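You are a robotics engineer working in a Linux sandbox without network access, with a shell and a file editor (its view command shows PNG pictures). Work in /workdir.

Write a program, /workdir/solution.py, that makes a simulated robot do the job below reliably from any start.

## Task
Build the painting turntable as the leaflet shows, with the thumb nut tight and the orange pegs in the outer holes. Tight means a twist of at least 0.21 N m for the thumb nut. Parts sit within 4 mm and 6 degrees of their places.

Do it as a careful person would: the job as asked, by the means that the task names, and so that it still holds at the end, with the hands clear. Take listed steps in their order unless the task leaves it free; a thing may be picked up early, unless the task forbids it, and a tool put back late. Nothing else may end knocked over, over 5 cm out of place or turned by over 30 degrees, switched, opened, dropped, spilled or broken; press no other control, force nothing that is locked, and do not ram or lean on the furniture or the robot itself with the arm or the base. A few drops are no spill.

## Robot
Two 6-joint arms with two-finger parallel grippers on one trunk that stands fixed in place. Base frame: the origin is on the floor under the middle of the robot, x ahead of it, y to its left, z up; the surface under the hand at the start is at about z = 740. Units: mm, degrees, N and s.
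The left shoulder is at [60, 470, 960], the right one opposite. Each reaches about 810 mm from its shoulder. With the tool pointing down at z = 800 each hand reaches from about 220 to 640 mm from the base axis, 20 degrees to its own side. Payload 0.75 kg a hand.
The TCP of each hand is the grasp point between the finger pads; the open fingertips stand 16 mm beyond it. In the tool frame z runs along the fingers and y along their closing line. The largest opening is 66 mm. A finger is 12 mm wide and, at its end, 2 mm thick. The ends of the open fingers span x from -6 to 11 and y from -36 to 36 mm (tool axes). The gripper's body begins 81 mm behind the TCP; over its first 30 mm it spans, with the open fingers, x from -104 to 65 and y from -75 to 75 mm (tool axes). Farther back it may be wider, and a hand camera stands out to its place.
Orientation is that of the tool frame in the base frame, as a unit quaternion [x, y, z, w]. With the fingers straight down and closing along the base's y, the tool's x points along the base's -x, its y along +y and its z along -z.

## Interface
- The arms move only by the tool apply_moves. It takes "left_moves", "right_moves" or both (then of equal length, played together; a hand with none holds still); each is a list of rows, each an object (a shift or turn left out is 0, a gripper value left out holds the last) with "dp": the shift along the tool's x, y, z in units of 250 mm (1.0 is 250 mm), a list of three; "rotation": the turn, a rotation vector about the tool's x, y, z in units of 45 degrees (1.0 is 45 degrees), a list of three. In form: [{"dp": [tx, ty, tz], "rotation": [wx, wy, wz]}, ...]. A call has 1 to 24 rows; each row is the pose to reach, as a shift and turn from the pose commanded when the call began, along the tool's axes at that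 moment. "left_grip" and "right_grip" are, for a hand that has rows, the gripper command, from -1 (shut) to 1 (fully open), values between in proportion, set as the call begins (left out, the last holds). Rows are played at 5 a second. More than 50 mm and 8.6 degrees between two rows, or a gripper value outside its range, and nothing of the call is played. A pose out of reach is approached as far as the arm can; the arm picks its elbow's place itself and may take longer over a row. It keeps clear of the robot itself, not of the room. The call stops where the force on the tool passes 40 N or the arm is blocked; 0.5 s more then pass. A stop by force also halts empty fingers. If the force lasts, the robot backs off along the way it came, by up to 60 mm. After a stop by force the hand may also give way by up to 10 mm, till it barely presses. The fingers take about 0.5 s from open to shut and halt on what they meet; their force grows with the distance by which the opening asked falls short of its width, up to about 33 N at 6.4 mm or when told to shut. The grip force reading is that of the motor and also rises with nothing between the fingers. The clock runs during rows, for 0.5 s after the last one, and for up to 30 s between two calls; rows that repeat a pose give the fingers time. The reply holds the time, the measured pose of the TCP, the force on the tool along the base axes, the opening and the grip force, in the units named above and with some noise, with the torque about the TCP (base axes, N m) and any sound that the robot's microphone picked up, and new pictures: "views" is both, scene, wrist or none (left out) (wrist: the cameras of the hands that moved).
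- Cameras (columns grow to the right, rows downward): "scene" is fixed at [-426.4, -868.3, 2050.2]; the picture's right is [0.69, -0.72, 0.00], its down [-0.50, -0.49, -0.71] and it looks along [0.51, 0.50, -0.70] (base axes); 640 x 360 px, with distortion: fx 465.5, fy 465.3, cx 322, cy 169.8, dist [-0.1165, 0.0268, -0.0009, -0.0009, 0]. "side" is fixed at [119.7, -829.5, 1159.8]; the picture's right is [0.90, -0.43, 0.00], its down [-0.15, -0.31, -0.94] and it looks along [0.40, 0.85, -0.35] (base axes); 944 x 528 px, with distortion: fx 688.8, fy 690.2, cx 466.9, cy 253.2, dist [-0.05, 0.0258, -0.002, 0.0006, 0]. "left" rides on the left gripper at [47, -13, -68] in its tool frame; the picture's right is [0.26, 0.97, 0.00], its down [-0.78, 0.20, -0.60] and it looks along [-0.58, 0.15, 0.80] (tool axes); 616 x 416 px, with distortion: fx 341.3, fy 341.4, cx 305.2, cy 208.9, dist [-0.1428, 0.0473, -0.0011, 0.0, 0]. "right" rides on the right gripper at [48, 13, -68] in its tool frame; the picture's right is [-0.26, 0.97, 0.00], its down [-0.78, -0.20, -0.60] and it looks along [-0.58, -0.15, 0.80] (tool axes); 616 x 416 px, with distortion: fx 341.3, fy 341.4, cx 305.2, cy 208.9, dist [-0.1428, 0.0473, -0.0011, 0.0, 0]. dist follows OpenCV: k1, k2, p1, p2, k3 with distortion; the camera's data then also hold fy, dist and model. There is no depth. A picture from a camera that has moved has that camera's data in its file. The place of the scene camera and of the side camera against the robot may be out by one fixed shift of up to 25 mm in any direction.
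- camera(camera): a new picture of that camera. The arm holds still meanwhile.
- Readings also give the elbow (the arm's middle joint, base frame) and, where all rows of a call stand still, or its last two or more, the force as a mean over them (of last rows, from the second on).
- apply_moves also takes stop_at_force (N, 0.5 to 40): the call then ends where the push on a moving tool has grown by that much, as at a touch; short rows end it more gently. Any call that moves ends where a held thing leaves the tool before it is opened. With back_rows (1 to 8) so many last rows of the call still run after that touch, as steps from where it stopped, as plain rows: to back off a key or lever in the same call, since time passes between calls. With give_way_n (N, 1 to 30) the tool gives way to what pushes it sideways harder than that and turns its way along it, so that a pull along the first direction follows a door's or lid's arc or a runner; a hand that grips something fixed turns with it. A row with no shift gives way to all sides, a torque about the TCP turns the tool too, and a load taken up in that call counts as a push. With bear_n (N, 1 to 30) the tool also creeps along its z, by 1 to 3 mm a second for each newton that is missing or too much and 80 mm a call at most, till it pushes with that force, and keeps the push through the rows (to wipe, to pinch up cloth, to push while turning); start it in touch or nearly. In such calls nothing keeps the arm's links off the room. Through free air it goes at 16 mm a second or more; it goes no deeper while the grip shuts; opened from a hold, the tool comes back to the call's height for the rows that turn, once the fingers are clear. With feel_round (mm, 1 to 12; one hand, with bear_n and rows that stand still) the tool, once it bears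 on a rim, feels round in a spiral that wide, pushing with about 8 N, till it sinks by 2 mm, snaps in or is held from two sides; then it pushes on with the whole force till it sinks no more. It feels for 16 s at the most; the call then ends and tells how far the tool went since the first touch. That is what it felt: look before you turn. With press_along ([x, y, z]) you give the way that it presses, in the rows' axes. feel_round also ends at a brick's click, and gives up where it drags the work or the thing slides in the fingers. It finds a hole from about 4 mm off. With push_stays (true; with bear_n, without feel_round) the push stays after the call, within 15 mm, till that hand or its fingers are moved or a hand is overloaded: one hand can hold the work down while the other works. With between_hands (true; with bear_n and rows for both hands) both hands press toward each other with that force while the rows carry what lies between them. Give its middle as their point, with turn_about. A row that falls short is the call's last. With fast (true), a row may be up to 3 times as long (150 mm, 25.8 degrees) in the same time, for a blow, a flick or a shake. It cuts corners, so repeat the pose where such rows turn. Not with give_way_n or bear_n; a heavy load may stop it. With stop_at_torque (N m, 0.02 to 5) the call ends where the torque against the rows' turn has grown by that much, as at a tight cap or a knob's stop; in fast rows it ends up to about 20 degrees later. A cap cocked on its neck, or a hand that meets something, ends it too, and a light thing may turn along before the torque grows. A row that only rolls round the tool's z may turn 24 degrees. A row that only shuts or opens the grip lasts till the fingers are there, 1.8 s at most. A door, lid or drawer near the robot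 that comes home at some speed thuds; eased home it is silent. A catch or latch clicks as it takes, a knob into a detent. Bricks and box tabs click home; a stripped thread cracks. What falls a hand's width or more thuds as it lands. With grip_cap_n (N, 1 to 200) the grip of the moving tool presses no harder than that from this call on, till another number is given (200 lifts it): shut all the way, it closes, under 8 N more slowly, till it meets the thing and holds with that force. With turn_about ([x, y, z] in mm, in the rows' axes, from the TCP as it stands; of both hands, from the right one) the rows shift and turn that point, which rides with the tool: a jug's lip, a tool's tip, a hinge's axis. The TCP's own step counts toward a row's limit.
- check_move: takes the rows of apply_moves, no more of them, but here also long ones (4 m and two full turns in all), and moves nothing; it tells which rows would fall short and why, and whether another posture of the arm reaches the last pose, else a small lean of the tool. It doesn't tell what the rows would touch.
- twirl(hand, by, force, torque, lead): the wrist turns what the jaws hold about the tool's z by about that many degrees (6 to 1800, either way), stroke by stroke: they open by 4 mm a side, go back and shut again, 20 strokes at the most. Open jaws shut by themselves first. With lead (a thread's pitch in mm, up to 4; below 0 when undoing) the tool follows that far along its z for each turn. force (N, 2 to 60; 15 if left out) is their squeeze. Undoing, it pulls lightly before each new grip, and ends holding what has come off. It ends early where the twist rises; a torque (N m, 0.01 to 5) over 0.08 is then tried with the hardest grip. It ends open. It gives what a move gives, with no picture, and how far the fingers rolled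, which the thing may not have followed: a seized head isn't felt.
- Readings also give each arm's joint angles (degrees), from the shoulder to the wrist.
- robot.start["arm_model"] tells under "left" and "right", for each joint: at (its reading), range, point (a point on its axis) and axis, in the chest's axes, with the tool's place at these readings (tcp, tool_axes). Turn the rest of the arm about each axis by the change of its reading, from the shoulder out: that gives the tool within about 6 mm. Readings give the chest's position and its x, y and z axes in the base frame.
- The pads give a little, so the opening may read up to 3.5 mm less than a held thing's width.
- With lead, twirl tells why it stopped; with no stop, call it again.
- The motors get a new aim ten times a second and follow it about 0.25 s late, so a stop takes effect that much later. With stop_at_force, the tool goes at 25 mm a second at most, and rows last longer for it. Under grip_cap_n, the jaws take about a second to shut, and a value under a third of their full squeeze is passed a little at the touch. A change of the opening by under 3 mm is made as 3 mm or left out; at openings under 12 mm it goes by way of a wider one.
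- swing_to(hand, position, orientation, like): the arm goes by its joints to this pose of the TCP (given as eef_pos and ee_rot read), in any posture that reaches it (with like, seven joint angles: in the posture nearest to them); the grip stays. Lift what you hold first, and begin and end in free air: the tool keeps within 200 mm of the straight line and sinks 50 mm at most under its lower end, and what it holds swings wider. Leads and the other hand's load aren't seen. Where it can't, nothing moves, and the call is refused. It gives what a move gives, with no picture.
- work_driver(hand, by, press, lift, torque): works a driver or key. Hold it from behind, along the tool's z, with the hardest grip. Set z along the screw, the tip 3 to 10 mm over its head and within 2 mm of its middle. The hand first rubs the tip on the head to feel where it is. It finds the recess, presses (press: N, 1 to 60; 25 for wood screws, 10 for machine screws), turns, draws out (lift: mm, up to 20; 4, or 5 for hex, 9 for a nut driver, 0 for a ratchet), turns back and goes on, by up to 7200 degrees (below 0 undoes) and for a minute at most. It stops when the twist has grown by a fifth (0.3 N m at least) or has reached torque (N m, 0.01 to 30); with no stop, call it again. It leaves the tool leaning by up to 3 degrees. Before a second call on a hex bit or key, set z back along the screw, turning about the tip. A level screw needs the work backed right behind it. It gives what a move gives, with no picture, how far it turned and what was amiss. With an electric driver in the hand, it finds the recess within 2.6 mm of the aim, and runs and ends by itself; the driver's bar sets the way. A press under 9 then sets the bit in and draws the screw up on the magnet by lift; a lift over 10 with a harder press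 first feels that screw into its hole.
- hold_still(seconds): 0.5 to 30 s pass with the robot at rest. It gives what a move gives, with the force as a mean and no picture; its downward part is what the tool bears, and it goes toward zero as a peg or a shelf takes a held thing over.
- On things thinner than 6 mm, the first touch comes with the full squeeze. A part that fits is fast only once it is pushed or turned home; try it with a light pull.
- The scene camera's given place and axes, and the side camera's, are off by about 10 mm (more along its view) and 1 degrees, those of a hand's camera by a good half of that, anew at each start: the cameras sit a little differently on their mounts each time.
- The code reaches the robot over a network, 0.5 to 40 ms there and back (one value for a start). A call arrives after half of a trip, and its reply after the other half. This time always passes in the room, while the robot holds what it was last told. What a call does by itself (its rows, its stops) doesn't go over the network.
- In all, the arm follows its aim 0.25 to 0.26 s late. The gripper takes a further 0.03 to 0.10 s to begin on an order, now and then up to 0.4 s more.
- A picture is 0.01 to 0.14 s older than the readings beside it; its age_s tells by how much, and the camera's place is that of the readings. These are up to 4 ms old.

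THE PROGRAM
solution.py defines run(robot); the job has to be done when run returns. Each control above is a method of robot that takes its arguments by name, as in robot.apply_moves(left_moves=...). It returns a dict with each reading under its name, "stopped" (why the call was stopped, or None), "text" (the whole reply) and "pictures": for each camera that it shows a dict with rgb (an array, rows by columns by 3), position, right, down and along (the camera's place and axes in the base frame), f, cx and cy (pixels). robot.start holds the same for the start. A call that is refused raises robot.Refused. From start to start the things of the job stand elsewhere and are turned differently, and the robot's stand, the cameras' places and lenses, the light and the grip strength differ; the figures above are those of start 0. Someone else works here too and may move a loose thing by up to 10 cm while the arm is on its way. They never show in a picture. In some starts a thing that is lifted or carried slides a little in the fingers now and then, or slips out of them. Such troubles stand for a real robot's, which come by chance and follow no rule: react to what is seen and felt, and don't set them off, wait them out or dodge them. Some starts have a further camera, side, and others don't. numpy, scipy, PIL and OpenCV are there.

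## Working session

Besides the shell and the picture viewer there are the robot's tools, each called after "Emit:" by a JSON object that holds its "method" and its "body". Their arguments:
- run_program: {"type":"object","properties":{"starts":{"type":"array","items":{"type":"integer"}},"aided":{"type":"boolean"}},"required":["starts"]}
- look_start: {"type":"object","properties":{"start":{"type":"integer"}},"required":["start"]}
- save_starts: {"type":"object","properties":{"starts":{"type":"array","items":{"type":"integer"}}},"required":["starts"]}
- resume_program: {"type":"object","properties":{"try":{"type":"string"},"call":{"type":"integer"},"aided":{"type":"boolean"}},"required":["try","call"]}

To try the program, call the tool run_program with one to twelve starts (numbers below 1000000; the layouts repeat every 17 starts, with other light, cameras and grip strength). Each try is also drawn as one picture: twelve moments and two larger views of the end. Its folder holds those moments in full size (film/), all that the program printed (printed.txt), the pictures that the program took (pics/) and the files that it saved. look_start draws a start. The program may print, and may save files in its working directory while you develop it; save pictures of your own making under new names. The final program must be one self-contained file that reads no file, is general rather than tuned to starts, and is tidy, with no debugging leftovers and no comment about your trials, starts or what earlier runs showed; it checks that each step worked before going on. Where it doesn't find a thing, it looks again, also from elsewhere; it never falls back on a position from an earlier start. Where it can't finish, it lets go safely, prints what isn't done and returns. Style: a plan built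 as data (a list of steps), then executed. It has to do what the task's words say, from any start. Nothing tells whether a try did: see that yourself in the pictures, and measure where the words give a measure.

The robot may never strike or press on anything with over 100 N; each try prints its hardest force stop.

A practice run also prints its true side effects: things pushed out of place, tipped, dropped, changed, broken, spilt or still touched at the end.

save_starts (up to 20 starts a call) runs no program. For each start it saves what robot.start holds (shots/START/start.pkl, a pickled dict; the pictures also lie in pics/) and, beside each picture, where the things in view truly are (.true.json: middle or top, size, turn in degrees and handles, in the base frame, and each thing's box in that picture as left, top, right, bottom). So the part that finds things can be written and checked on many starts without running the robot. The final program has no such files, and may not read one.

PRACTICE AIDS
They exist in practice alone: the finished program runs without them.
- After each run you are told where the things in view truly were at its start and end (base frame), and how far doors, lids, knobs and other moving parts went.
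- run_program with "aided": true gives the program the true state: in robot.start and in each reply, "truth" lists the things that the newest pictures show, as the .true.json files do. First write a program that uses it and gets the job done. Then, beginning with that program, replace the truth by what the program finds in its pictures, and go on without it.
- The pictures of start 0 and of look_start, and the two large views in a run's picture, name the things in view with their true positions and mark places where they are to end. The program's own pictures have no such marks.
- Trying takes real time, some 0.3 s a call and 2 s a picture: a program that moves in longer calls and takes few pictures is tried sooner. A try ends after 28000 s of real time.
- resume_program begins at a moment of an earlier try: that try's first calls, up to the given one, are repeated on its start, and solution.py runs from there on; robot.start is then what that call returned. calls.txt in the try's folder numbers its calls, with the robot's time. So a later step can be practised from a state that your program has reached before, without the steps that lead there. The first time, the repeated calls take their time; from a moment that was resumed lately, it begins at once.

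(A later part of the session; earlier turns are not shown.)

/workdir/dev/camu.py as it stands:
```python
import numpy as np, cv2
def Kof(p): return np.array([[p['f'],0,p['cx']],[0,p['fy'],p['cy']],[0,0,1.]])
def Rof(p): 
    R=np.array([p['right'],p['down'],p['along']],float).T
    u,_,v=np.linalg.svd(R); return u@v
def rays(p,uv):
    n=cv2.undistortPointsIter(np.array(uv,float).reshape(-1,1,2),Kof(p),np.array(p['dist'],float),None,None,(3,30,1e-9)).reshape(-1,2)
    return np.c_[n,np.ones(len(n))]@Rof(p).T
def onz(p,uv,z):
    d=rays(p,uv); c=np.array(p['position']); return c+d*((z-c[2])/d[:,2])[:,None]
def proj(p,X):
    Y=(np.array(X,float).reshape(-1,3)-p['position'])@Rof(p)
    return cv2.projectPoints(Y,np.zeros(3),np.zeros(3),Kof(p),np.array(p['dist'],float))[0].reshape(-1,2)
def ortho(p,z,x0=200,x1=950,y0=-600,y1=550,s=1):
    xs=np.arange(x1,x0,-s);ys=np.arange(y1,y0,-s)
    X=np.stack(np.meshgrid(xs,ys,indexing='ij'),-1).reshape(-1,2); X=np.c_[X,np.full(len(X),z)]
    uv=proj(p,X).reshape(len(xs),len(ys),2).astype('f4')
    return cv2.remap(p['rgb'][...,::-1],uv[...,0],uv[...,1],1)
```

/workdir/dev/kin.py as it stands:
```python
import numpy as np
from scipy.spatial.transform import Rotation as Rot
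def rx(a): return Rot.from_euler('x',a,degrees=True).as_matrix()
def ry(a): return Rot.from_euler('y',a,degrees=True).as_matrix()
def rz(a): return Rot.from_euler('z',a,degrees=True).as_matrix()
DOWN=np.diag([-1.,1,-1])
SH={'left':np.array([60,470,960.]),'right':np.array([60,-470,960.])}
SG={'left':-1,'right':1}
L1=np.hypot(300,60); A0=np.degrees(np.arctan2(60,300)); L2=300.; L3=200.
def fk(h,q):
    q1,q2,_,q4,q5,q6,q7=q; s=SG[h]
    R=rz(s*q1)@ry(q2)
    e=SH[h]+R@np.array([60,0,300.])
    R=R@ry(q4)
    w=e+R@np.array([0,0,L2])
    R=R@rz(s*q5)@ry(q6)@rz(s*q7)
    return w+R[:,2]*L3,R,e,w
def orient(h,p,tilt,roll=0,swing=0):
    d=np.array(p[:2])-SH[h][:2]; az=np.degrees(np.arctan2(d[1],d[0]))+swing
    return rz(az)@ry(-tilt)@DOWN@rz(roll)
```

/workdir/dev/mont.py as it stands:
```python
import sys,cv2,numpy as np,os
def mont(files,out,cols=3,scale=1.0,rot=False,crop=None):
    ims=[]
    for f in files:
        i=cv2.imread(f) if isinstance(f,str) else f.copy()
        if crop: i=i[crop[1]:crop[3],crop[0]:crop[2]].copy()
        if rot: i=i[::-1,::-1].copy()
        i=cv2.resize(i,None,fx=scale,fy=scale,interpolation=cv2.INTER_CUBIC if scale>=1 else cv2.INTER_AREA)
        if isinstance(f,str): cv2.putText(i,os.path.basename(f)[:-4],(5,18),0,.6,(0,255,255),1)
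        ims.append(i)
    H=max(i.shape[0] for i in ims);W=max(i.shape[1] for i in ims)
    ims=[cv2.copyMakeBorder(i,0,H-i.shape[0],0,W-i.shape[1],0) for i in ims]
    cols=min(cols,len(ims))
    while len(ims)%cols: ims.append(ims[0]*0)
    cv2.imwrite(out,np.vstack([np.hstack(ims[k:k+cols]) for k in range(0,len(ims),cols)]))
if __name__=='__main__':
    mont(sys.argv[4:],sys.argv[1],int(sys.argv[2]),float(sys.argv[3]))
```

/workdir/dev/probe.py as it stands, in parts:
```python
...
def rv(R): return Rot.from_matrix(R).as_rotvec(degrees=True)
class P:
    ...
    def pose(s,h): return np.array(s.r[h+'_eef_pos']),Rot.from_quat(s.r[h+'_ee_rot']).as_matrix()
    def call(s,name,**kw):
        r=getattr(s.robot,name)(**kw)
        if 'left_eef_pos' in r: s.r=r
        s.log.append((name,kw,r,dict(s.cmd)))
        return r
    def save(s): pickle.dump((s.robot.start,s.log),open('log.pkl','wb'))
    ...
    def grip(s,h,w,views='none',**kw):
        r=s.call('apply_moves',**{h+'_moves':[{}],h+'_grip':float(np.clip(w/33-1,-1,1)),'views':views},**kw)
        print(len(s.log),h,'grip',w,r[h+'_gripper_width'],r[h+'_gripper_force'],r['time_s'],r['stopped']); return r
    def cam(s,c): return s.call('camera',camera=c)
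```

View /workdir/tmp/a.png

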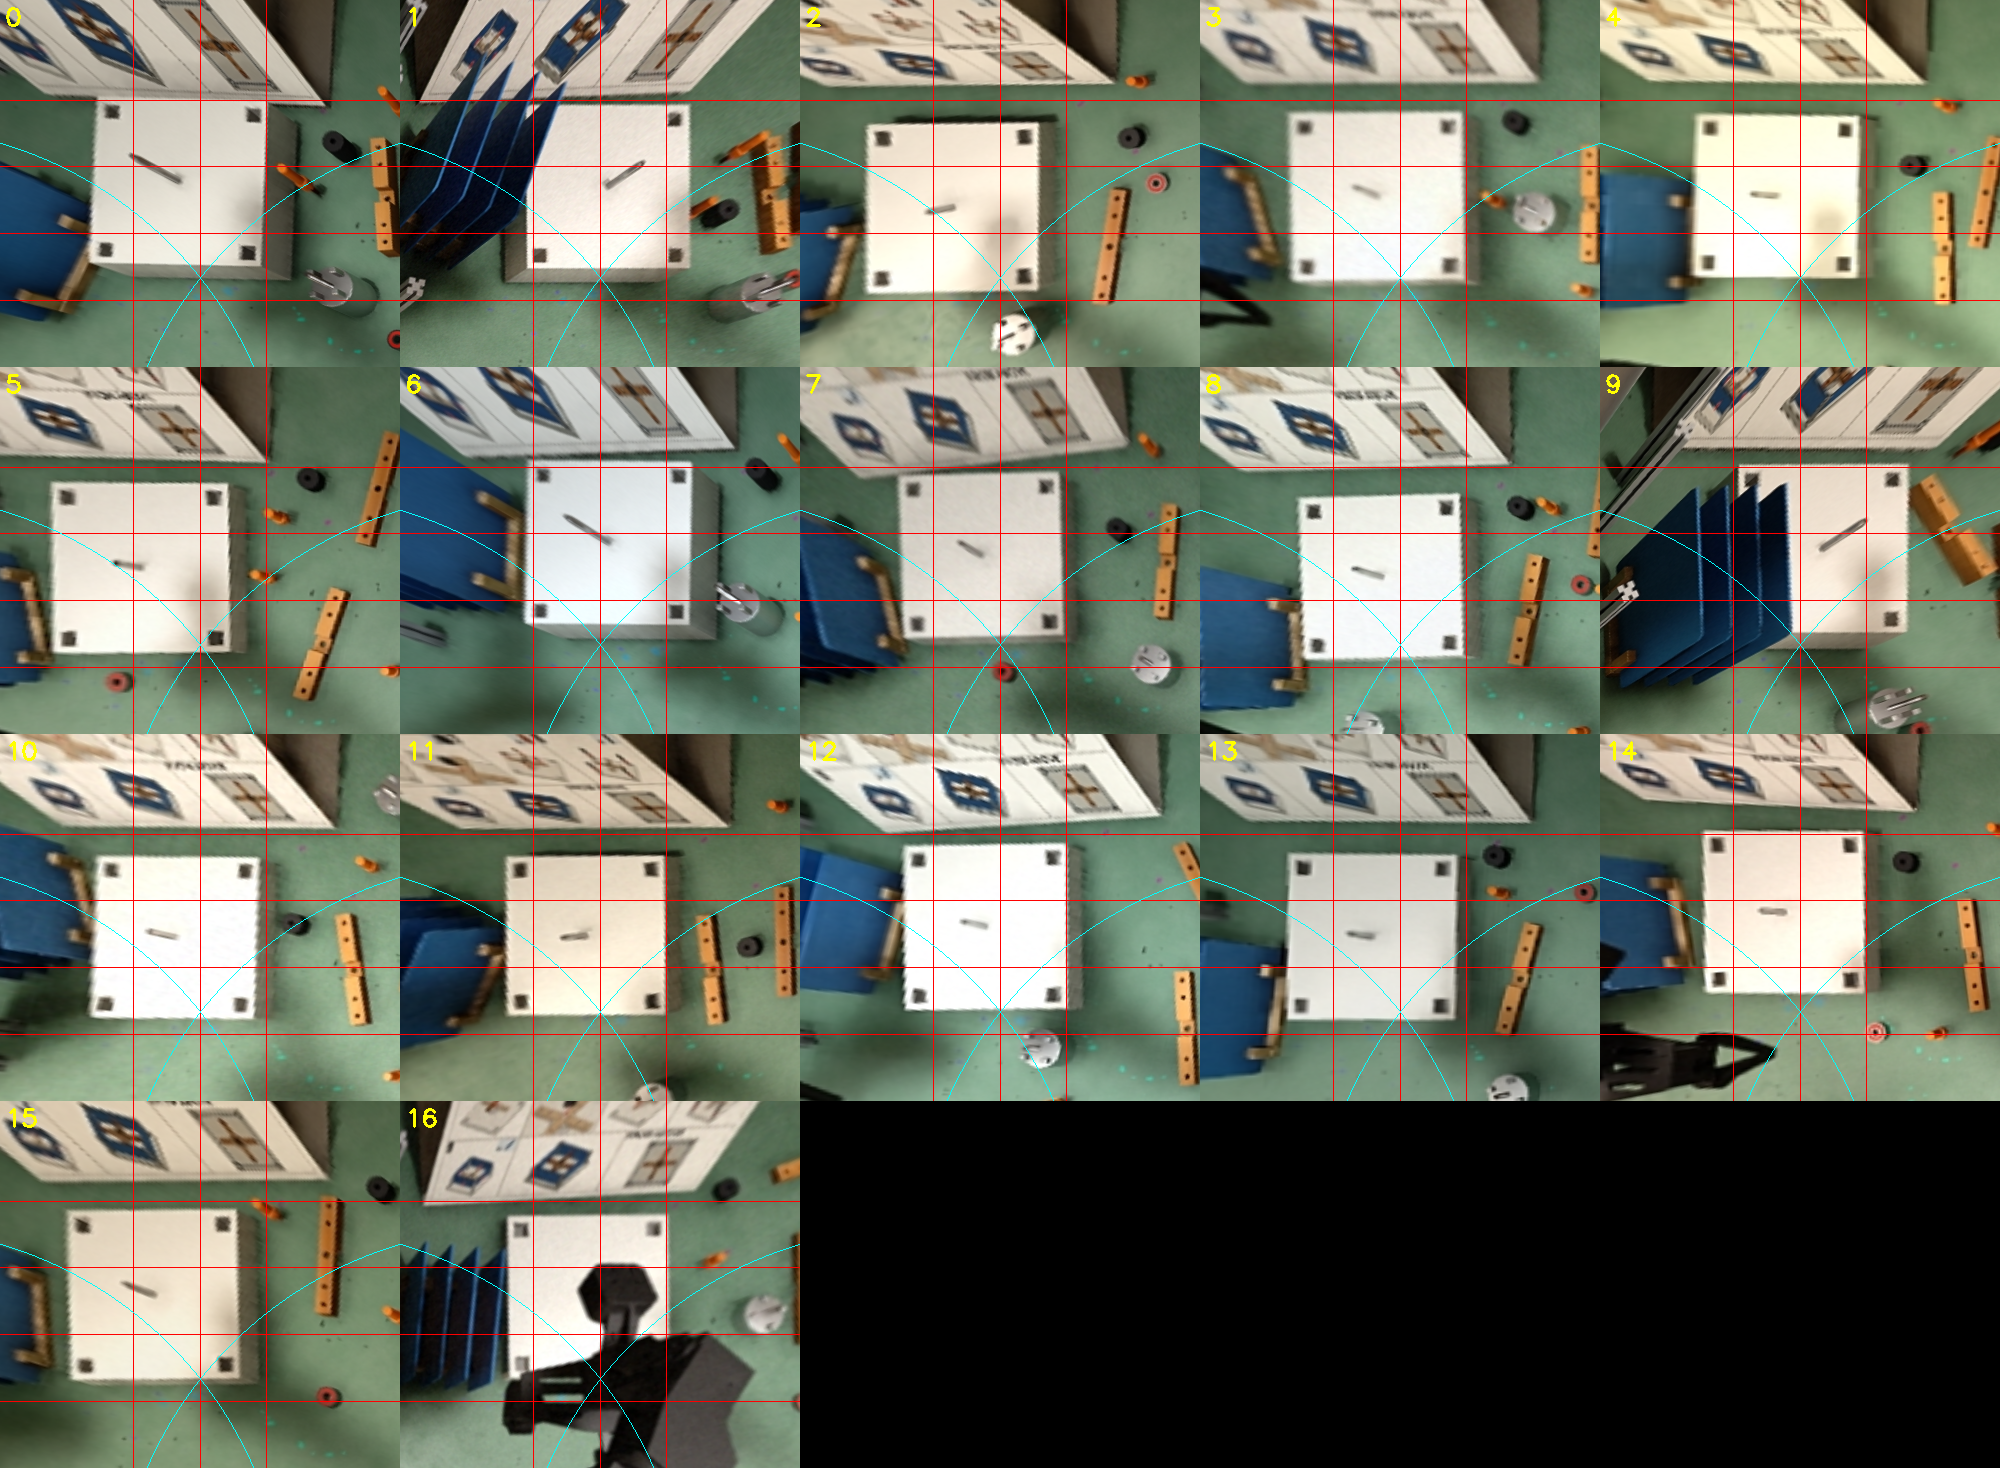

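```bash
cd /workdir; cat >> dev/kin.py <<'EOF'
def ik(h,p,R):
    s=SG[h]; w=np.array(p)-R[:,2]*L3-SH[h]
    az=np.degrees(np.arctan2(w[1],w[0])); r=np.hypot(w[0],w[1]); d=np.hypot(r,w[2])
    c=(d*d-L1*L1-L2*L2)/(2*L1*L2)
    if c>1: return None
    b=np.arccos(c)
    a=np.arctan2(r,w[2])-np.arctan2(L2*np.sin(b),L1+L2*np.cos(b))
    q2=np.degrees(a)-A0; q4=np.degrees(b)+A0
    M=(rz(az)@ry(q2+q4)).T@R
    q6=np.degrees(np.arccos(np.clip(M[2,2],-1,1))); q5=np.degrees(np.arctan2(M[1,2],M[0,2])); q7=np.degrees(np.arctan2(M[2,1],-M[2,0]))
    return np.array([s*az,q2,0,q4,s*q5,q6,s*q7])
EOF
python3 - <<'EOF'
import sys,pickle; sys.path.insert(0,'dev')
from kin import *
np.set_printoptions(suppress=True,precision=2,linewidth=200)
st,log=pickle.load(open('runs/004_start3/log.pkl','rb'))
for i,(n,kw,r,cmd) in enumerate(log[:55]):
    h='right'
    qc=ik(h,*cmd[h]); qm=np.array(r[h+'_joint angles']); qe=ik(h,r[h+'_eef_pos'],Rot.from_quat(r[h+'_ee_rot']).as_matrix())
    print(i+1,qc[[0,1,3,4,5,6]],(qm-qc)[[0,1,3,4,5,6]],(qe-qm)[[0,1,3,4,5,6]],r[h+'_force'],r[h+'_ft_torque'])
print(log[8][2]['text'])
EOF
```

```text
1 [51.29 12.34 78.99 -0.07 89.49 51.06] [ 0.01  0.16 -0.09  0.07  0.01 -0.06] [ 0.   -0.15  0.07 -0.07 -0.    0.07] [0.6, 0.4, 0.2] [0.0, 0.08, 0.0]
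2 [51.29 12.34 78.99 -0.07 89.49 51.06] [ 0.01  0.16 -0.09  0.07  0.01 -0.06] [ 0.   -0.15  0.07 -0.07 -0.    0.07] [1.0, 0.1, -0.1] [-0.03, 0.04, -0.01]
3 [51.29 12.34 78.99 -0.07 89.49 51.06] [ 0.01  0.16 -0.09  0.07  0.01 -0.06] [ 0.   -0.15  0.07 -0.07 -0.    0.07] [0.2, -0.5, 0.5] [0.03, 0.05, -0.01]
4 [51.29 12.34 78.99 -0.07 89.49 51.06] [ 0.01  0.16 -0.09  0.07  0.01 -0.06] [ 0.   -0.15  0.07 -0.07 -0.    0.07] [0.4, 0.7, -0.3] [0.04, 0.05, 0.0]
5 [51.29 12.34 78.99 -0.07 89.49 51.06] [ 0.01  0.16 -0.09  0.07  0.01 -0.06] [ 0.   -0.15  0.09 -0.07 -0.02  0.07] [-0.7, -0.3, 1.0] [0.03, 0.06, 0.02]
6 [51.29 12.34 78.99 -0.07 89.49 51.06] [ 0.01  0.16 -0.09  0.07  0.01 -0.06] [ 0.   -0.15  0.09 -0.07 -0.02  0.07] [-0.2, 0.3, 0.2] [0.01, 0.05, 0.01]
7 [51.29 12.34 78.99 -0.07 89.49 51.06] [ 0.01  0.16 -0.09  0.07  0.01 -0.06] [ 0.   -0.15  0.09 -0.07 -0.02  0.07] [-0.4, -1.0, -0.1] [-0.01, 0.07, 0.01]
8 [51.29 12.34 78.99 -0.07 89.49 51.06] [ 0.01  0.16 -0.09  0.07  0.01 -0.06] [ 0.   -0.15  0.09 -0.07 -0.02  0.07] [0.5, -1.0, 1.1] [-0.03, 0.05, 0.02]
9 [40.29 34.67 74.67  0.   40.65 -0.  ] [-0.09 -0.37  0.43  0.1   0.85  0.  ] [-0.02 -0.11  0.14  0.11 -0.12  0.04] [-4.5, -4.0, 1.4] [-0.1, 0.09, 0.01]
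10 [40.22 34.82 74.4   0.06 40.77 -0.11] [-0.02 -0.12  0.1   0.34  0.43 -0.09] [ 0.   -0.11  0.22 -0.01 -0.1   0.01] [-4.2, -3.6, 0.8] [-0.07, -0.01, 0.03]
11 [40.15 34.98 74.13  0.11 40.89 -0.21] [ 0.05 -0.18  0.17  0.29  0.31  0.01] [ 0.01 -0.13  0.21 -0.08 -0.08  0.05] [-4.6, -4.2, 0.0] [0.01, -0.12, 0.01]
12 [40.07 35.13 73.86  0.17 41.01 -0.32] [ 0.13  0.07 -0.06  0.23  0.39  0.02] [ 0.02 -0.17  0.09 -0.08 -0.02  0.17] [-4.8, -4.0, -0.2] [0.05, -0.14, -0.02]
13 [40.   35.28 73.59  0.22 41.13 -0.42] [ 0.2   0.02 -0.19  0.28  0.47  0.02] [-0.05 -0.17  0.15  0.08 -0.03 -0.11] [-4.9, -4.3, 0.2] [0.07, -0.16, 0.0]
14 [39.85 35.59 73.04  0.33 41.37 -0.63] [ 0.15  0.01 -0.14  0.27  0.53  0.03] [ 0.04 -0.19  0.13 -0.15 -0.04  0.22] [-6.3, -4.0, -0.2] [0.08, -0.15, 0.0]
15 [39.71 35.9  72.48  0.44 41.62 -0.83] [ 0.19 -0.    0.02  0.26  0.38  0.03] [ 0.01 -0.1   0.08 -0.16 -0.07  0.23] [-5.4, -4.9, -0.3] [0.07, -0.15, 0.03]
16 [39.78 35.75 72.76  0.38 41.49 -0.73] [ 0.02  0.15 -0.36  0.32  0.51 -0.07] [ 0.05 -0.11  0.19 -0.12 -0.08  0.15] [-4.6, -3.7, 0.2] [0.03, -0.12, -0.02]
17 [39.85 35.59 73.04  0.33 41.37 -0.63] [-0.05  0.41 -0.64  0.37  0.63 -0.17] [ 0.05 -0.21  0.19 -0.12 -0.08  0.15] [-2.0, -1.6, 0.4] [0.01, -0.06, 0.03]
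18 [39.93 35.44 73.32  0.28 41.25 -0.52] [-0.13  0.56 -0.92  0.42  0.75 -0.28] [ 0.04 -0.16  0.14 -0.05  0.04  0.1 ] [2.9, 2.2, 1.8] [-0.08, 0.07, 0.03]
19 [40.   35.28 73.59  0.22 41.13 -0.42] [-0.2   0.72 -0.89  0.48  0.77 -0.38] [ 0.08 -0.2   0.22 -0.18 -0.07  0.22] [3.2, 3.3, 0.7] [-0.09, 0.15, 0.0]
20 [40.15 34.98 74.13  0.11 40.89 -0.21] [-0.35  1.02 -0.83  0.59  0.81 -0.49] [ 0.03 -0.16  0.18  0.01 -0.12 -0.01] [4.3, 3.3, 0.7] [-0.08, 0.16, 0.04]
21 [40.29 34.67 74.67 -0.   40.65 -0.  ] [-0.29  1.33 -1.07  0.6   0.85 -0.5 ] [ 0.01 -0.09  0.05 -0.11  0.1   0.25] [5.1, 4.5, -0.4] [-0.03, 0.19, 0.02]
22 [40.44 34.37 75.21 -0.11 40.42  0.21] [-0.24  1.63 -0.91  0.61  0.88 -0.41] [-0.02 -0.17  0.12 -0.08 -0.04  0.05] [6.3, 5.6, -0.7] [-0.01, 0.15, -0.02]
23 [40.59 34.08 75.73 -0.23 40.19  0.43] [-0.19  1.72 -0.93  0.53  0.81 -0.33] [-0.05 -0.1   0.13  0.04  0.01  0.  ] [6.5, 5.5, -1.3] [-0.09, 0.16, -0.03]
24 [40.29 34.67 74.67 -0.   40.65 -0.  ] [ 0.11  1.13  0.13  0.3   0.35 -0.1 ] [-0.04 -0.15  0.04  0.07  0.05 -0.07] [-0.7, -1.9, -1.9] [0.07, -0.16, 0.02]
25 [40.38 34.8  74.44 -0.07 40.75  0.13] [ 0.02  0.9  -0.04  0.37  0.45 -0.23] [-0.05 -0.13  0.22  0.04 -0.25  0.02] [-2.7, -1.7, -2.4] [0.1, -0.12, 0.02]
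26 [40.47 34.93 74.22 -0.13 40.85  0.25] [-0.07  0.77 -0.12  0.43  0.35 -0.35] [-0.04 -0.09  0.1  -0.03  0.03  0.07] [-2.7, -2.0, -1.2] [0.13, -0.09, 0.02]
27 [40.55 35.06 73.99 -0.2  40.96  0.37] [-0.15  0.64 -0.19  0.5   0.54 -0.37] [-0.04 -0.16  0.26  0.07 -0.19 -0.09] [-2.9, -2.7, -1.5] [0.09, -0.1, 0.01]
28 [40.64 35.19 73.75 -0.26 41.06  0.5 ] [-0.24  0.51 -0.05  0.56  0.44 -0.4 ] [-0.01 -0.13  0.22 -0.05 -0.08  0.16] [-2.9, -2.8, -1.4] [0.16, -0.06, -0.03]
29 [40.81 35.45 73.29 -0.39 41.26  0.74] [-0.21  0.25  0.21  0.59  0.34 -0.34] [ 0.   -0.12  0.16 -0.11 -0.05  0.02] [-3.0, -3.4, -1.0] [0.11, -0.08, 0.01]
30 [40.98 35.71 72.82 -0.52 41.47  0.98] [-0.18 -0.01  0.08  0.52  0.43 -0.28] [ 0.   -0.16  0.24  0.05 -0.23  0.01] [-4.8, -4.1, -0.7] [0.12, -0.11, 0.0]
31 [40.89 35.58 73.05 -0.46 41.37  0.86] [-0.09  0.12 -0.25  0.46  0.53 -0.16] [ 0.   -0.13  0.29  0.05 -0.2   0.02] [-2.4, -1.6, -0.4] [0.08, -0.07, -0.01]
32 [40.81 35.45 73.29 -0.39 41.26  0.74] [-0.01  0.25 -0.49  0.39  0.64 -0.04] [ 0.   -0.13  0.28  0.05 -0.19  0.02] [-1.6, -1.5, 0.7] [0.04, -0.01, 0.0]
33 [40.72 35.32 73.52 -0.33 41.16  0.62] [ 0.08  0.48 -0.72  0.33  0.74  0.08] [ 0.   -0.23  0.29  0.05 -0.2   0.02] [2.0, 1.0, -0.5] [-0.07, 0.02, 0.0]
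34 [40.64 35.19 73.75 -0.26 41.06  0.5 ] [ 0.16  0.51 -0.85  0.26  0.84  0.  ] [-0.   -0.12  0.18 -0.06 -0.15  0.17] [2.6, 3.0, -0.4] [-0.07, 0.0, 0.0]
35 [40.47 34.93 74.22 -0.13 40.85  0.25] [ 0.23  0.87 -0.92  0.23  0.85  0.15] [ 0.01 -0.28  0.31 -0.15 -0.15  0.21] [2.9, 3.3, 1.0] [-0.14, 0.09, 0.0]
36 [40.29 34.67 74.67 -0.   40.65 -0.  ] [ 0.11  1.03 -0.87  0.2   0.85  0.  ] [ 0.05 -0.04  0.06 -0.04  0.02  0.23] [4.1, 3.1, -0.1] [-0.15, 0.09, 0.0]
37 [40.12 34.42 75.12  0.13 40.46 -0.25] [ 0.08  1.28 -1.12  0.27  0.94 -0.05] [ 0.01 -0.09  0.09  0.04  0.05  0.02] [4.6, 5.0, -0.1] [-0.17, 0.1, 0.03]
38 [39.94 34.17 75.57  0.27 40.26 -0.51] [ 0.16  1.53 -0.87  0.23  0.84  0.01] [-0.03 -0.1   0.06  0.02 -0.03 -0.04] [5.7, 6.2, -1.5] [-0.14, 0.1, 0.02]
39 [40.29 34.67 74.67 -0.   40.65 -0.  ] [-0.19  1.03 -0.07  0.5   0.35 -0.5 ] [ 0.   -0.16  0.22 -0.09 -0.04  0.17] [-1.6, -2.2, -2.1] [0.11, -0.09, -0.02]
40 [40.29 34.6  74.59 -0.   40.8  -0.  ] [-0.19  1.1  -0.09  0.5   0.3  -0.5 ] [ 0.01 -0.14  0.1  -0.1   0.05  0.17] [-2.0, -1.7, -2.3] [0.11, -0.13, -0.02]
41 [40.29 34.54 74.51 -0.   40.95 -0.  ] [-0.19  1.16 -0.11  0.5   0.45 -0.3 ] [ 0.05 -0.13  0.03 -0.17  0.03  0.32] [-1.0, -1.3, -3.0] [0.14, -0.07, 0.01]
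42 [40.29 34.47 74.43 -0.   41.1  -0.  ] [-0.19  1.23 -0.23  0.5   0.5  -0.3 ] [-0.04 -0.19  0.17  0.11 -0.11 -0.08] [-1.4, -1.1, -1.9] [0.11, -0.13, -0.01]
43 [40.29 34.4  74.35 -0.   41.25 -0.  ] [-0.19  1.2  -0.15  0.5   0.45 -0.3 ] [-0.02 -0.11  0.17  0.03 -0.16  0.14] [0.1, -0.7, -1.8] [0.16, -0.08, -0.02]
44 [40.29 34.27 74.18 -0.   41.55 -0.  ] [-0.19  1.33 -0.18  0.5   0.45 -0.3 ] [ 0.   -0.13  0.12  0.01  0.05  0.06] [-0.7, -1.1, -2.3] [0.13, -0.09, 0.0]
45 [40.29 34.13 74.02 -0.   41.85 -0.  ] [-0.19  1.47 -0.22  0.5   0.45 -0.3 ] [ 0.02 -0.2   0.24 -0.   -0.1   0.09] [-0.5, -0.4, -3.1] [0.1, -0.11, 0.01]
46 [40.29 34.2  74.1  -0.   41.7  -0.  ] [-0.19  1.4  -0.4   0.5   0.7  -0.3 ] [ 0.04 -0.24  0.4  -0.07 -0.31  0.14] [2.3, 1.8, -2.3] [0.05, 0.03, -0.01]
47 [40.29 34.27 74.18 -0.   41.55 -0.  ] [-0.19  1.33 -0.48  0.5   0.75 -0.3 ] [ 0.05 -0.15  0.15 -0.12 -0.07  0.29] [5.0, 3.6, -0.8] [-0.06, 0.15, 0.01]
48 [40.29 34.33 74.27 -0.   41.4  -0.  ] [-0.19  1.27 -0.57  0.5   0.8  -0.3 ] [ 0.01 -0.21  0.28  0.07 -0.2  -0.01] [3.0, 4.0, -0.8] [-0.07, 0.15, -0.01]
49 [40.29 34.4  74.35 -0.   41.25 -0.  ] [-0.19  1.2  -0.65  0.5   0.85 -0.3 ] [ 0.02 -0.23  0.28 -0.   -0.19  0.05] [3.8, 3.4, -0.9] [-0.06, 0.13, -0.03]
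50 [40.29 34.54 74.51 -0.   40.95 -0.  ] [-0.19  0.96 -0.81  0.5   0.95 -0.3 ] [-0.03 -0.11  0.22  0.14 -0.08 -0.08] [3.1, 3.3, -0.5] [-0.06, 0.13, -0.03]
51 [40.29 34.67 74.67 -0.   40.65 -0.  ] [-0.19  0.83 -0.77  0.5   0.85 -0.3 ] [-0.02 -0.17  0.29  0.14 -0.27 -0.12] [3.6, 2.3, -0.4] [-0.08, 0.13, -0.03]
52 [40.29 34.81 74.83 -0.   40.36 -0.  ] [-0.19  0.69 -0.93  0.5   0.94 -0.3 ] [-0.   -0.09  0.15  0.07 -0.12 -0.06] [3.6, 2.0, 0.7] [-0.06, 0.14, 0.0]
53 [40.29 34.96 74.98 -0.   40.06 -0.  ] [-0.19  0.54 -0.68  0.5   0.74 -0.2 ] [ 0.02 -0.11  0.11  0.06  0.05 -0.14] [3.7, 2.9, -0.1] [-0.14, 0.13, 0.0]
54 [40.29 34.67 74.67 -0.   40.65 -0.  ] [-0.19  0.83 -0.37  0.5   0.25 -0.3 ] [ 0.02 -0.17  0.25  0.05 -0.14 -0.03] [2.0, 1.9, -1.0] [0.15, -0.11, 0.05]
55 [ 37.8   53.75  46.85 -13.97  46.57  24.44] [-0.    0.05  0.05  0.67  0.23 -0.54] [ 0.06 -0.2   0.26  0.02 -0.15  0.12] [-8.5, -7.0, -0.1] [0.14, -0.06, 0.02]
time_s: 10.7
left_eef_pos: [248.4, 348.7, 1000.5]
left_ee_rot: [0.278, 0.961, -0.002, -0.001]
left_force: [0.8, -0.7, 1.0]
left_ft_torque: [0.09, 0.01, 0.04]
left_gripper_width: 66.0
left_gripper_force: 0.0
left_joint angles: [32.5, -24.5, 0.0, 125.6, 0.3, 79.0, 0.1]
left_elbow: [1.1, 507.8, 1258.1]
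right_eef_pos: [517.1, -83.4, 900.0]
right_ee_rot: [-0.331, 0.909, 0.088, 0.236]
right_force: [-4.5, -4.0, 1.4]
right_ft_torque: [-0.1, 0.09, 0.01]
right_gripper_width: 66.0
right_gripper_force: 0.1
right_joint angles: [40.2, 34.3, 0.0, 75.1, 0.1, 41.5, 0.0]
right_elbow: [227.1, -329.1, 1174.0]
right joints allow a turn about the tool's z of: [170.0, -170.0]
chest position: [0.1, 0.2, 959.9]
chest axes: [[1.0, 0.0, 0.0], [0.0, 1.0, 0.0], [0.0, 0.0, 1.0]]
```

```bash
cd /workdir; python3 - <<'EOF'
import sys,pickle; sys.path.insert(0,'dev')
import kin
from kin import *
from scipy.optimize import least_squares
np.set_printoptions(suppress=True,precision=3,linewidth=200)
D=[]
for s in range(17):
    d=pickle.load(open(f'shots/{s}/start.pkl','rb')); D+=[(h,d) for h in('left','right')]
st,log=pickle.load(open('runs/004_start3/log.pkl','rb')); D+=[('right',l[2]) for l in log[8:60]]
def f(x):
    out=[]
    for h,d in D:
        q1,q2,_,q4,q5,q6,q7=d[h+'_joint angles']; s=SG[h]
        R=rz(s*q1)@ry(q2); e=SH[h]+R@np.array([x[0],0,x[1]]); R=R@ry(q4); w=e+R[:,2]*x[2]; R=R@rz(s*q5)@ry(q6)@rz(s*q7)
        out+=list(w+R@np.array([x[4],0,x[3]])-d[h+'_eef_pos'])+list(.3*(e-d[h+'_elbow']))
    return out
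r=least_squares(f,[60,300,300,200,0]); print(r.x,np.std(r.fun))
from camu import *
for h in('left','right'):
    A=[]
    for s in range(17):
        d=pickle.load(open(f'shots/{s}/start.pkl','rb')); p=d['pictures'][h]
        R=Rot.from_quat(d[h+'_ee_rot']).as_matrix()
        A.append(np.r_[R.T@(p['position']-d[h+'_eef_pos']),Rot.from_matrix(R.T@Rof(p)).as_rotvec(degrees=True)])
    print(h,np.mean(A,0),np.std(A,0))
EOF
```

```text
[ 59.609 300.07  299.972 199.767   0.025] 0.2100259865723699
left [ 47.445 -13.025 -67.495 -31.17  -23.962  72.42 ] [0.723 0.86  0.098 0.084 0.081 0.054]
right [ 47.637  12.306 -68.586 -25.67  -33.389 100.824] [0.728 0.705 0.518 0.1   0.075 0.069]
```

```bash
cd /workdir; sed -i 's/L1=np.hypot(300,60); A0=np.degrees(np.arctan2(60,300)); L2=300.; L3=200./L1=np.hypot(300,59.55); A0=np.degrees(np.arctan2(59.55,300)); L2=300.; L3=199.75/; s/np.array(\[60,0,300.\])/np.array([59.55,0,300.])/' dev/kin.py
cat >> dev/probe.py <<'EOF'
import time
LO=np.array([-173,-100,0,14,-173,-103,-173.]);HI=np.array([173,68.5,0,175,173,123,173.])
def ok(q): return q is not None and np.all(q>=LO) and np.all(q<=HI)
DB=np.array([.2,.85,0,.5,.25,.3,.3])
class J(P):
    def __init__(s,robot):
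        super().__init__(robot); s.t0=time.time()
        s.qc={h:s.q(h) for h in s.cmd}
    def q(s,h): return ik(h,*s.pose(h))
    def play(s,h,qs,views='none',**kw):
        qs=list(qs)
        while qs:
            part,qs=qs[:24],qs[24:]
            p0,R0=fk(h,s.qc[h])[:2]; rows=[]
            for q in part:
                p,R=fk(h,q)[:2]; rows.append({'dp':list(R0.T@(p-p0)/250),'rotation':list(rv(R0.T@R)/45)})
            s.qc[h]=part[-1]; s.cmd[h]=fk(h,part[-1])[:2]
            r=s.call('apply_moves',**{h+'_moves':rows,'views':'none' if qs else views},**kw)
            if r['stopped'] or any('out of reach' in k for k in r):
                print('STOP',r['text']); s.qc[h]=s.q(h); break
        return r
    def path(s,h,q1,q0=None,step=40):
        q0=s.qc[h] if q0 is None else q0
        n=1
        while True:
            qs=[q0+(q1-q0)*i/n for i in range(n+1)]; T=[fk(h,q) for q in qs]
            if all(np.linalg.norm(a[0]-b[0])<step and np.linalg.norm(rv(a[1].T@b[1]))<8 for a,b in zip(T,T[1:])): return qs[1:]
            n+=max(1,n//4)
    def jgo(s,h,q,views='none',**kw):
        qt=q+DB*np.sign(q-s.q(h))
        r=s.play(h,s.path(h,qt)+[qt],views,**kw)
        print(len(s.log),h,'%.0fs'%(time.time()-s.t0),r['time_s'],q,'dq',s.q(h)-q,'dp',s.pose(h)[0]-fk(h,q)[0],r[h+'_force']); return r
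EOF
cat > solution.py <<'EOF'
import sys; sys.path.insert(0,'/workdir/dev')
from probe import *
CAM={'left':(np.array([47.4,-13,-67.5]),Rot.from_rotvec([-31.17,-23.96,72.42],degrees=True).as_matrix()),'right':(np.array([47.6,12.3,-68.6]),Rot.from_rotvec([-25.67,-33.39,100.82],degrees=True).as_matrix())}
def run(robot):
    b=J(robot); rng=np.random.default_rng(1)
    B=np.array([555,25,765.])
    try:
        park={h:ik(h,np.array([250,-SG[h]*420,1000]),orient(h,[250,-SG[h]*420],0)) for h in SG}
        for h in SG: b.jgo(h,park[h])
        for h in ('right','left'):
            Q=[]
            while len(Q)<36:
                p=rng.uniform([280,-60,880],[560,330,1050])*[1,-SG[h],1]
                R=orient(h,p,rng.uniform(-5,50),0,rng.uniform(-35,35))@rz(rng.uniform(-170,170))
                q=ik(h,p,R)
                if not ok(q) or q[5]<15: continue
                c=(R@CAM[h][1]).T@(B-p-R@CAM[h][0])
                if c[2]<0 or abs(c[0]/c[2])>.25 or abs(c[1]/c[2])>.45: continue
                if min((p+R@np.array([x,y,-81]))[2] for x in(-104,65) for y in(-75,75))<865: continue
                Q.append(q)
            Q.sort(key=lambda q:q[6])
            for q in Q:
                if min(fk(h,x)[0][2] for x in b.path(h,q))<860: print('skip'); continue
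                b.jgo(h,q,'wrist')
            b.jgo(h,park[h])
        h='right'
        b.grip(h,0)
        p=np.array([400,-40,850.]); R=orient(h,p,10)
        b.jgo(h,ik(h,p,R)); b.jgo(h,ik(h,p-[0,0,40],R)); b.jgo(h,ik(h,p-[0,0,80],R),'both')
        for x in range(405,456,5):
            b.jgo(h,ik(h,np.array([x,-40,770]),R))
            if abs(b.r[h+'_force'][0])>25: break
        b.cam('side'); b.cam('right')
        b.jgo(h,ik(h,p-[0,0,80],R)); b.jgo(h,ik(h,p,R)); b.jgo(h,park[h]); b.cam('side')
    finally: b.save()
EOF
```

```text
(no output)
```

Emit:
{"method": "run_program", "body": {"starts": [3], "aided": true}}

```text
start 3: the program ran to its end; ended at 187 s after 97 calls; force stops 0; side effects: none; picture: runs/005_start3/film.png
truly, at the start (base frame, mm): ball bearing middle [384.0, -469.0, 744.0], turned 37.0 degrees; turntable hub middle [537.0, -248.0, 764.0], turned -6.0 degrees; cross arm middle [554.0, -316.0, 746.0], turned -2.0 degrees; cross arm middle [610.0, -369.0, 746.0], turned -2.0 degrees; canvas peg middle [425.0, -310.0, 756.0], turned 44.0 degrees; grooved post middle [368.0, 333.0, 788.0], turned -104.0 degrees; splash panel middle [507.0, 270.0, 788.0], turned 15.0 degrees; canvas peg middle [548.0, -425.0, 763.0], turned -90.0 degrees; grooved post middle [584.0, 369.0, 788.0], turned -82.0 degrees; splash panel middle [517.0, 235.0, 788.0], turned 15.0 degrees; canvas peg middle [593.0, -426.0, 763.0], turned -90.0 degrees; grooved post middle [721.0, 258.0, 788.0], turned -94.0 degrees; splash panel middle [526.0, 201.0, 788.0], turned 15.0 degrees; canvas peg middle [558.0, -186.0, 756.0], turned 151.0 degrees; grooved post middle [785.0, 309.0, 788.0], turned -77.0 degrees; splash panel middle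 [536.0, 166.0, 788.0], turned 15.0 degrees
truly, at the end (base frame, mm): ball bearing middle [384.0, -469.0, 744.0], turned 37.0 degrees; turntable hub middle [537.0, -248.0, 764.0], turned -6.0 degrees; cross arm middle [554.0, -316.0, 746.0], turned -2.0 degrees; cross arm middle [610.0, -369.0, 746.0], turned -2.0 degrees; canvas peg middle [425.0, -310.0, 756.0], turned 44.0 degrees; grooved post middle [368.0, 333.0, 788.0], turned -104.0 degrees; splash panel middle [507.0, 270.0, 788.0], turned 15.0 degrees; canvas peg middle [548.0, -425.0, 763.0], turned -90.0 degrees; grooved post middle [584.0, 369.0, 788.0], turned -82.0 degrees; splash panel middle [517.0, 235.0, 788.0], turned 15.0 degrees; canvas peg middle [593.0, -426.0, 763.0], turned -90.0 degrees; grooved post middle [721.0, 258.0, 788.0], turned -94.0 degrees; splash panel middle [526.0, 201.0, 788.0], turned 15.0 degrees; canvas peg middle [558.0, -186.0, 756.0], turned 151.0 degrees; grooved post middle [785.0, 309.0, 788.0], turned -77.0 degrees; splash panel middle [536.0, 166.0, 788.0], turned 15.0 degrees
.  ] dq [ 0.35  0.62  0.   -0.46 -0.28  0.5   0.4 ] dp [-2.3  1.2 -3.7] [-4.8, -5.2, 1.0]
79 right 103s 169.4 [51.67 42.24  0.   74.58  0.   53.18 -0.  ] dq [-0.04  0.39  0.    0.47  0.11 -0.46 -0.23] dp [-1.3 -1.8 -5.9] [0.0, -0.7, 1.7]
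80 right 104s 170.5 [51.67 46.32  0.   75.32  0.   48.36 -0.  ] dq [ 0.11  0.42  0.    0.41 -0.33 -0.27  0.23] dp [-2.  -2.3 -5.9] [-1.2, -0.9, 3.1]
81 right 104s 171.5 [51.23 46.88  0.   74.2   0.1  48.92 -0.49] dq [ 0.02  0.66  0.   -0.47  0.01  0.63 -0.06] dp [-1.1 -1.  -4.3] [-4.7, -4.8, 1.3]
82 right 105s 172.5 [50.8  47.45  0.   73.05  0.2  49.5  -0.98] dq [-0.07  0.02  0.   -0.34  0.21 -0.2  -0.21] dp [1.8 2.  1.7] [-1.1, -1.4, -1.6]
83 right 105s 173.4 [50.38 48.04  0.   71.88  0.29 50.09 -1.46] dq [ 0.11  0.46  0.   -0.08 -0.4   0.06  0.21] dp [-0.8 -1.  -4.1] [-4.1, -5.3, 1.5]
84 right 105s 174.3 [49.96 48.64  0.   70.66  0.38 50.7  -1.93] dq [ 0.08  0.55  0.   -0.14 -0.06  0.04 -0.01] dp [-1.2 -0.5 -4.7] [-4.5, -5.4, 1.2]
85 right 106s 175.3 [49.54 49.26  0.   69.42  0.47 51.33 -2.39] dq [ 0.01  0.63  0.   -0.31 -0.05  0.13 -0.09] dp [-0.4 -0.6 -4.7] [-4.8, -4.4, 2.1]
86 right 106s 176.2 [49.13 49.89  0.   68.14  0.56 51.98 -2.84] dq [ 0.34  0.45  0.   -0.    0.08  0.68  0.22] dp [-5.2 -0.6 -4.8] [-10.9, -10.9, 6.0]
87 right 107s 177.2 [48.73 50.55  0.   66.82  0.64 52.64 -3.28] dq [ 0.62  0.46  0.   -0.15  0.57  1.    0.25] dp [-8.6  2.  -4.3] [-14.5, -14.1, 8.5]
88 right 107s 178.2 [48.33 51.22  0.   65.46  0.72 53.33 -3.72] dq [ 1.03  0.55  0.   -0.35  0.35  0.79  0.36] dp [-10.2   5.5  -4.1] [-14.9, -13.1, 8.8]
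89 right 108s 179.1 [47.94 51.92  0.   64.06  0.8  54.04 -4.14] dq [ 1.43  0.58  0.   -0.48  0.16  0.93  0.61] dp [-12.8   8.   -3.8] [-14.7, -13.7, 8.7]
90 right 108s 180.1 [47.55 52.64  0.   62.61  0.88 54.77 -4.56] dq [ 1.75  0.6   0.   -0.56  0.15  1.    0.32] dp [-15.1  10.3  -3.6] [-16.0, -12.3, 8.5]
91 right 109s 181.0 [47.16 53.39  0.   61.12  0.95 55.53 -4.97] dq [ 2.03  0.47  0.   -0.38  0.24  0.89  0.31] dp [-17.7  12.3  -3.3] [-18.0, -12.7, 9.0]
94 right 111s 182.3 [51.67 46.32  0.   75.32  0.   48.36 -0.  ] dq [ 0.32  1.06  0.   -0.88 -0.13  0.69 -0.09] dp [-2.4  1.3 -6.1] [5.3, 6.4, -3.0]
95 right 111s 183.6 [51.67 38.78  0.   72.7   0.   58.52 -0.  ] dq [-0.18  0.99  0.   -0.92  0.31  0.75  0.12] dp [ 0.9 -0.2 -4.9] [0.3, -0.1, -2.9]
96 right 113s 187.4 [ 14.74 -30.2    0.   129.69   0.    80.5    0.  ] dq [-0.8  -0.52  0.    0.46  0.53 -0.46 -1.21] dp [-0.5 -1.1 -0.6] [4.4, -0.7, 0.1]
```

```bash
cd /workdir; cut -c1-220 runs/005_start3/printed.txt | sed -n '1,12p;36,44p'; python3 dev/mont.py tmp/a.png 2 1 $(ls runs/005_start3/pics/*.png | tail -5) runs/005_start3/pics/000_side.png;  python3 dev/mont.py tmp/b.png 4 .75 $(ls runs/005_start3/pics/*right.png | sed -n '2~3p' | head -12)
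```

```text
1 left 1s 3.3 [ 14.74 -30.2    0.   129.69  -0.    80.5    0.  ] dq [-0.32 -0.82  0.    0.56  0.51 -0.38 -0.48] dp [-1.8 -0.2 -0.1] [3.3, -1.4, 1.1]
2 right 2s 6.0 [ 14.74 -30.2    0.   129.69   0.    80.5    0.  ] dq [-0.59 -0.77  0.    0.57  0.87 -0.36 -0.81] dp [-1.9  0.5 -0.3] [3.5, 0.2, 2.5]
3 right 4s 10.7 [  31.19   28.54    0.     58.28    0.81   79.4  -106.66] dq [-0.14  0.59  0.   -0.18  0.23 -0.11 -0.34] dp [ 1.55  0.33 -4.45] [-7.4, -3.8, -2.6]
4 right 5s 12.2 [ 36.49  34.75   0.    55.71   7.52  79.5  -75.95] dq [ 0.14  0.76  0.   -0.69  0.3   0.78 -0.11] dp [-1.6   1.85 -3.71] [-7.4, -5.4, -3.4]
5 right 6s 13.8 [ 27.75  44.16   0.    24.23   0.39 116.19 -68.97] dq [-0.5   0.22  0.    0.83  0.59 -0.26  0.12] dp [ 1.11 -2.35 -5.81] [-7.6, -4.1, -3.3]
6 right 8s 17.7 [ 53.41   0.88   0.   111.08 -40.9   29.21 -68.97] dq [ 0.06  0.01  0.    0.18  0.23 -0.02 -0.54] dp [-1.12 -0.09 -1.56] [2.2, 5.3, -0.1]
7 right 10s 20.5 [ 29.89  -3.34   0.   120.95  -0.86  41.93 -57.39] dq [-0.23 -0.13  0.    0.28  0.74  0.33 -0.4 ] dp [-2.41 -1.13 -1.18] [5.5, 2.9, 0.1]
8 right 11s 21.8 [ 25.7  -17.17   0.   119.13   3.35  63.59 -53.4 ] dq [-0.47 -0.66  0.    0.57  0.69 -0.39 -0.59] dp [-1.34 -1.09  0.59] [1.3, -0.3, -2.4]
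9 right 12s 23.6 [ 31.52  24.6    0.    79.26   1.68  80.86 -52.45] dq [-0.04  0.49  0.    0.25  0.2  -0.22  0.12] dp [-0.69 -0.05 -5.11] [-5.2, -3.5, 0.1]
10 right 13s 25.2 [ 38.58  27.87   0.    60.29   0.86  77.08 -48.14] dq [ 0.09  0.51  0.    0.3   0.19 -0.37  0.2 ] dp [-0.34  1.6  -6.35] [-3.9, -4.2, -1.0]
11 right 15s 27.2 [ 32.21   3.61   0.   117.67 -40.67  36.64 -44.18] dq [-0.06 -0.06  0.    0.42  0.03 -0.34  0.56] dp [-1.3  -0.61 -1.9 ] [5.0, 2.6, -1.0]
12 right 16s 28.4 [ 35.21   6.34   0.   122.59 -35.39  28.63 -33.05] dq [ 0.24  0.39  0.    0.07  0.74  0.18 -0.33] dp [-2.76  0.99 -3.95] [1.2, 0.2, 1.8]
36 right 48s 77.6 [ 61.49  25.47   0.    65.28  -7.87  53.59 140.86] dq [ 0.3   0.38  0.    0.17 -0.43  0.04  0.43] dp [-1.73  0.94 -5.1 ] [0.5, 1.2, -2.6]
37 right 50s 79.8 [ 43.86  41.37   0.    68.04  12.82  29.65 143.68] dq [-0.45  0.66  0.    0.22  0.56  0.51 -0.25] dp [  0.62  -4.76 -10.02] [-2.5, -1.5, 1.5]
38 right 51s 81.5 [ 46.51  50.03   0.    29.62   3.5   52.53 154.44] dq [ 0.23  0.28  0.    0.55 -0.26  0.04  0.53] dp [-1.98  1.02 -7.86] [-7.9, -9.2, -2.9]
39 right 52s 86.0 [ 14.74 -30.2    0.   129.69   0.    80.5    0.  ] dq [-0.23 -0.6   0.    0.48  0.55 -0.17 -0.16] dp [-2.1  0.6 -0.4] [3.7, 1.0, 1.6]
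40 left 55s 91.3 [  35.2    23.01    0.     78.85   -1.88   45.94 -125.51] dq [-0.05  0.52  0.   -0.29  0.3   0.33 -0.74] dp [ 0.2  -0.35 -3.81] [-3.6, 2.5, -0.4]
41 left 56s 93.3 [  23.07   32.98    0.     49.61    6.56   85.93 -107.58] dq [-0.43  1.    0.   -0.71  0.75  0.6   0.18] dp [ 1.58  0.96 -5.58] [-8.3, 2.6, -3.0]
42 left 58s 95.1 [  12.55   -2.64    0.    104.41   24.74   57.96 -102.96] dq [-0.32 -0.17  0.    0.6   0.71 -0.1  -0.03] dp [-1.59  0.83 -1.58] [4.8, -0.9, 0.2]
43 left 60s 96.8 [ 21.52  34.35   0.    69.88  -1.01  73.98 -86.18] dq [-0.04  0.28  0.    0.29  0.81  0.   -0.11] dp [-2.48 -1.57 -4.08] [-6.3, 1.8, -0.3]
44 left 62s 99.0 [ 39.72  43.42   0.    26.93   2.89 101.52 -76.29] dq [ 0.18  0.78  0.   -0.59  0.44  0.31  0.3 ] dp [-1.36 -3.06 -4.48] [-6.8, 5.4, -3.1]
```

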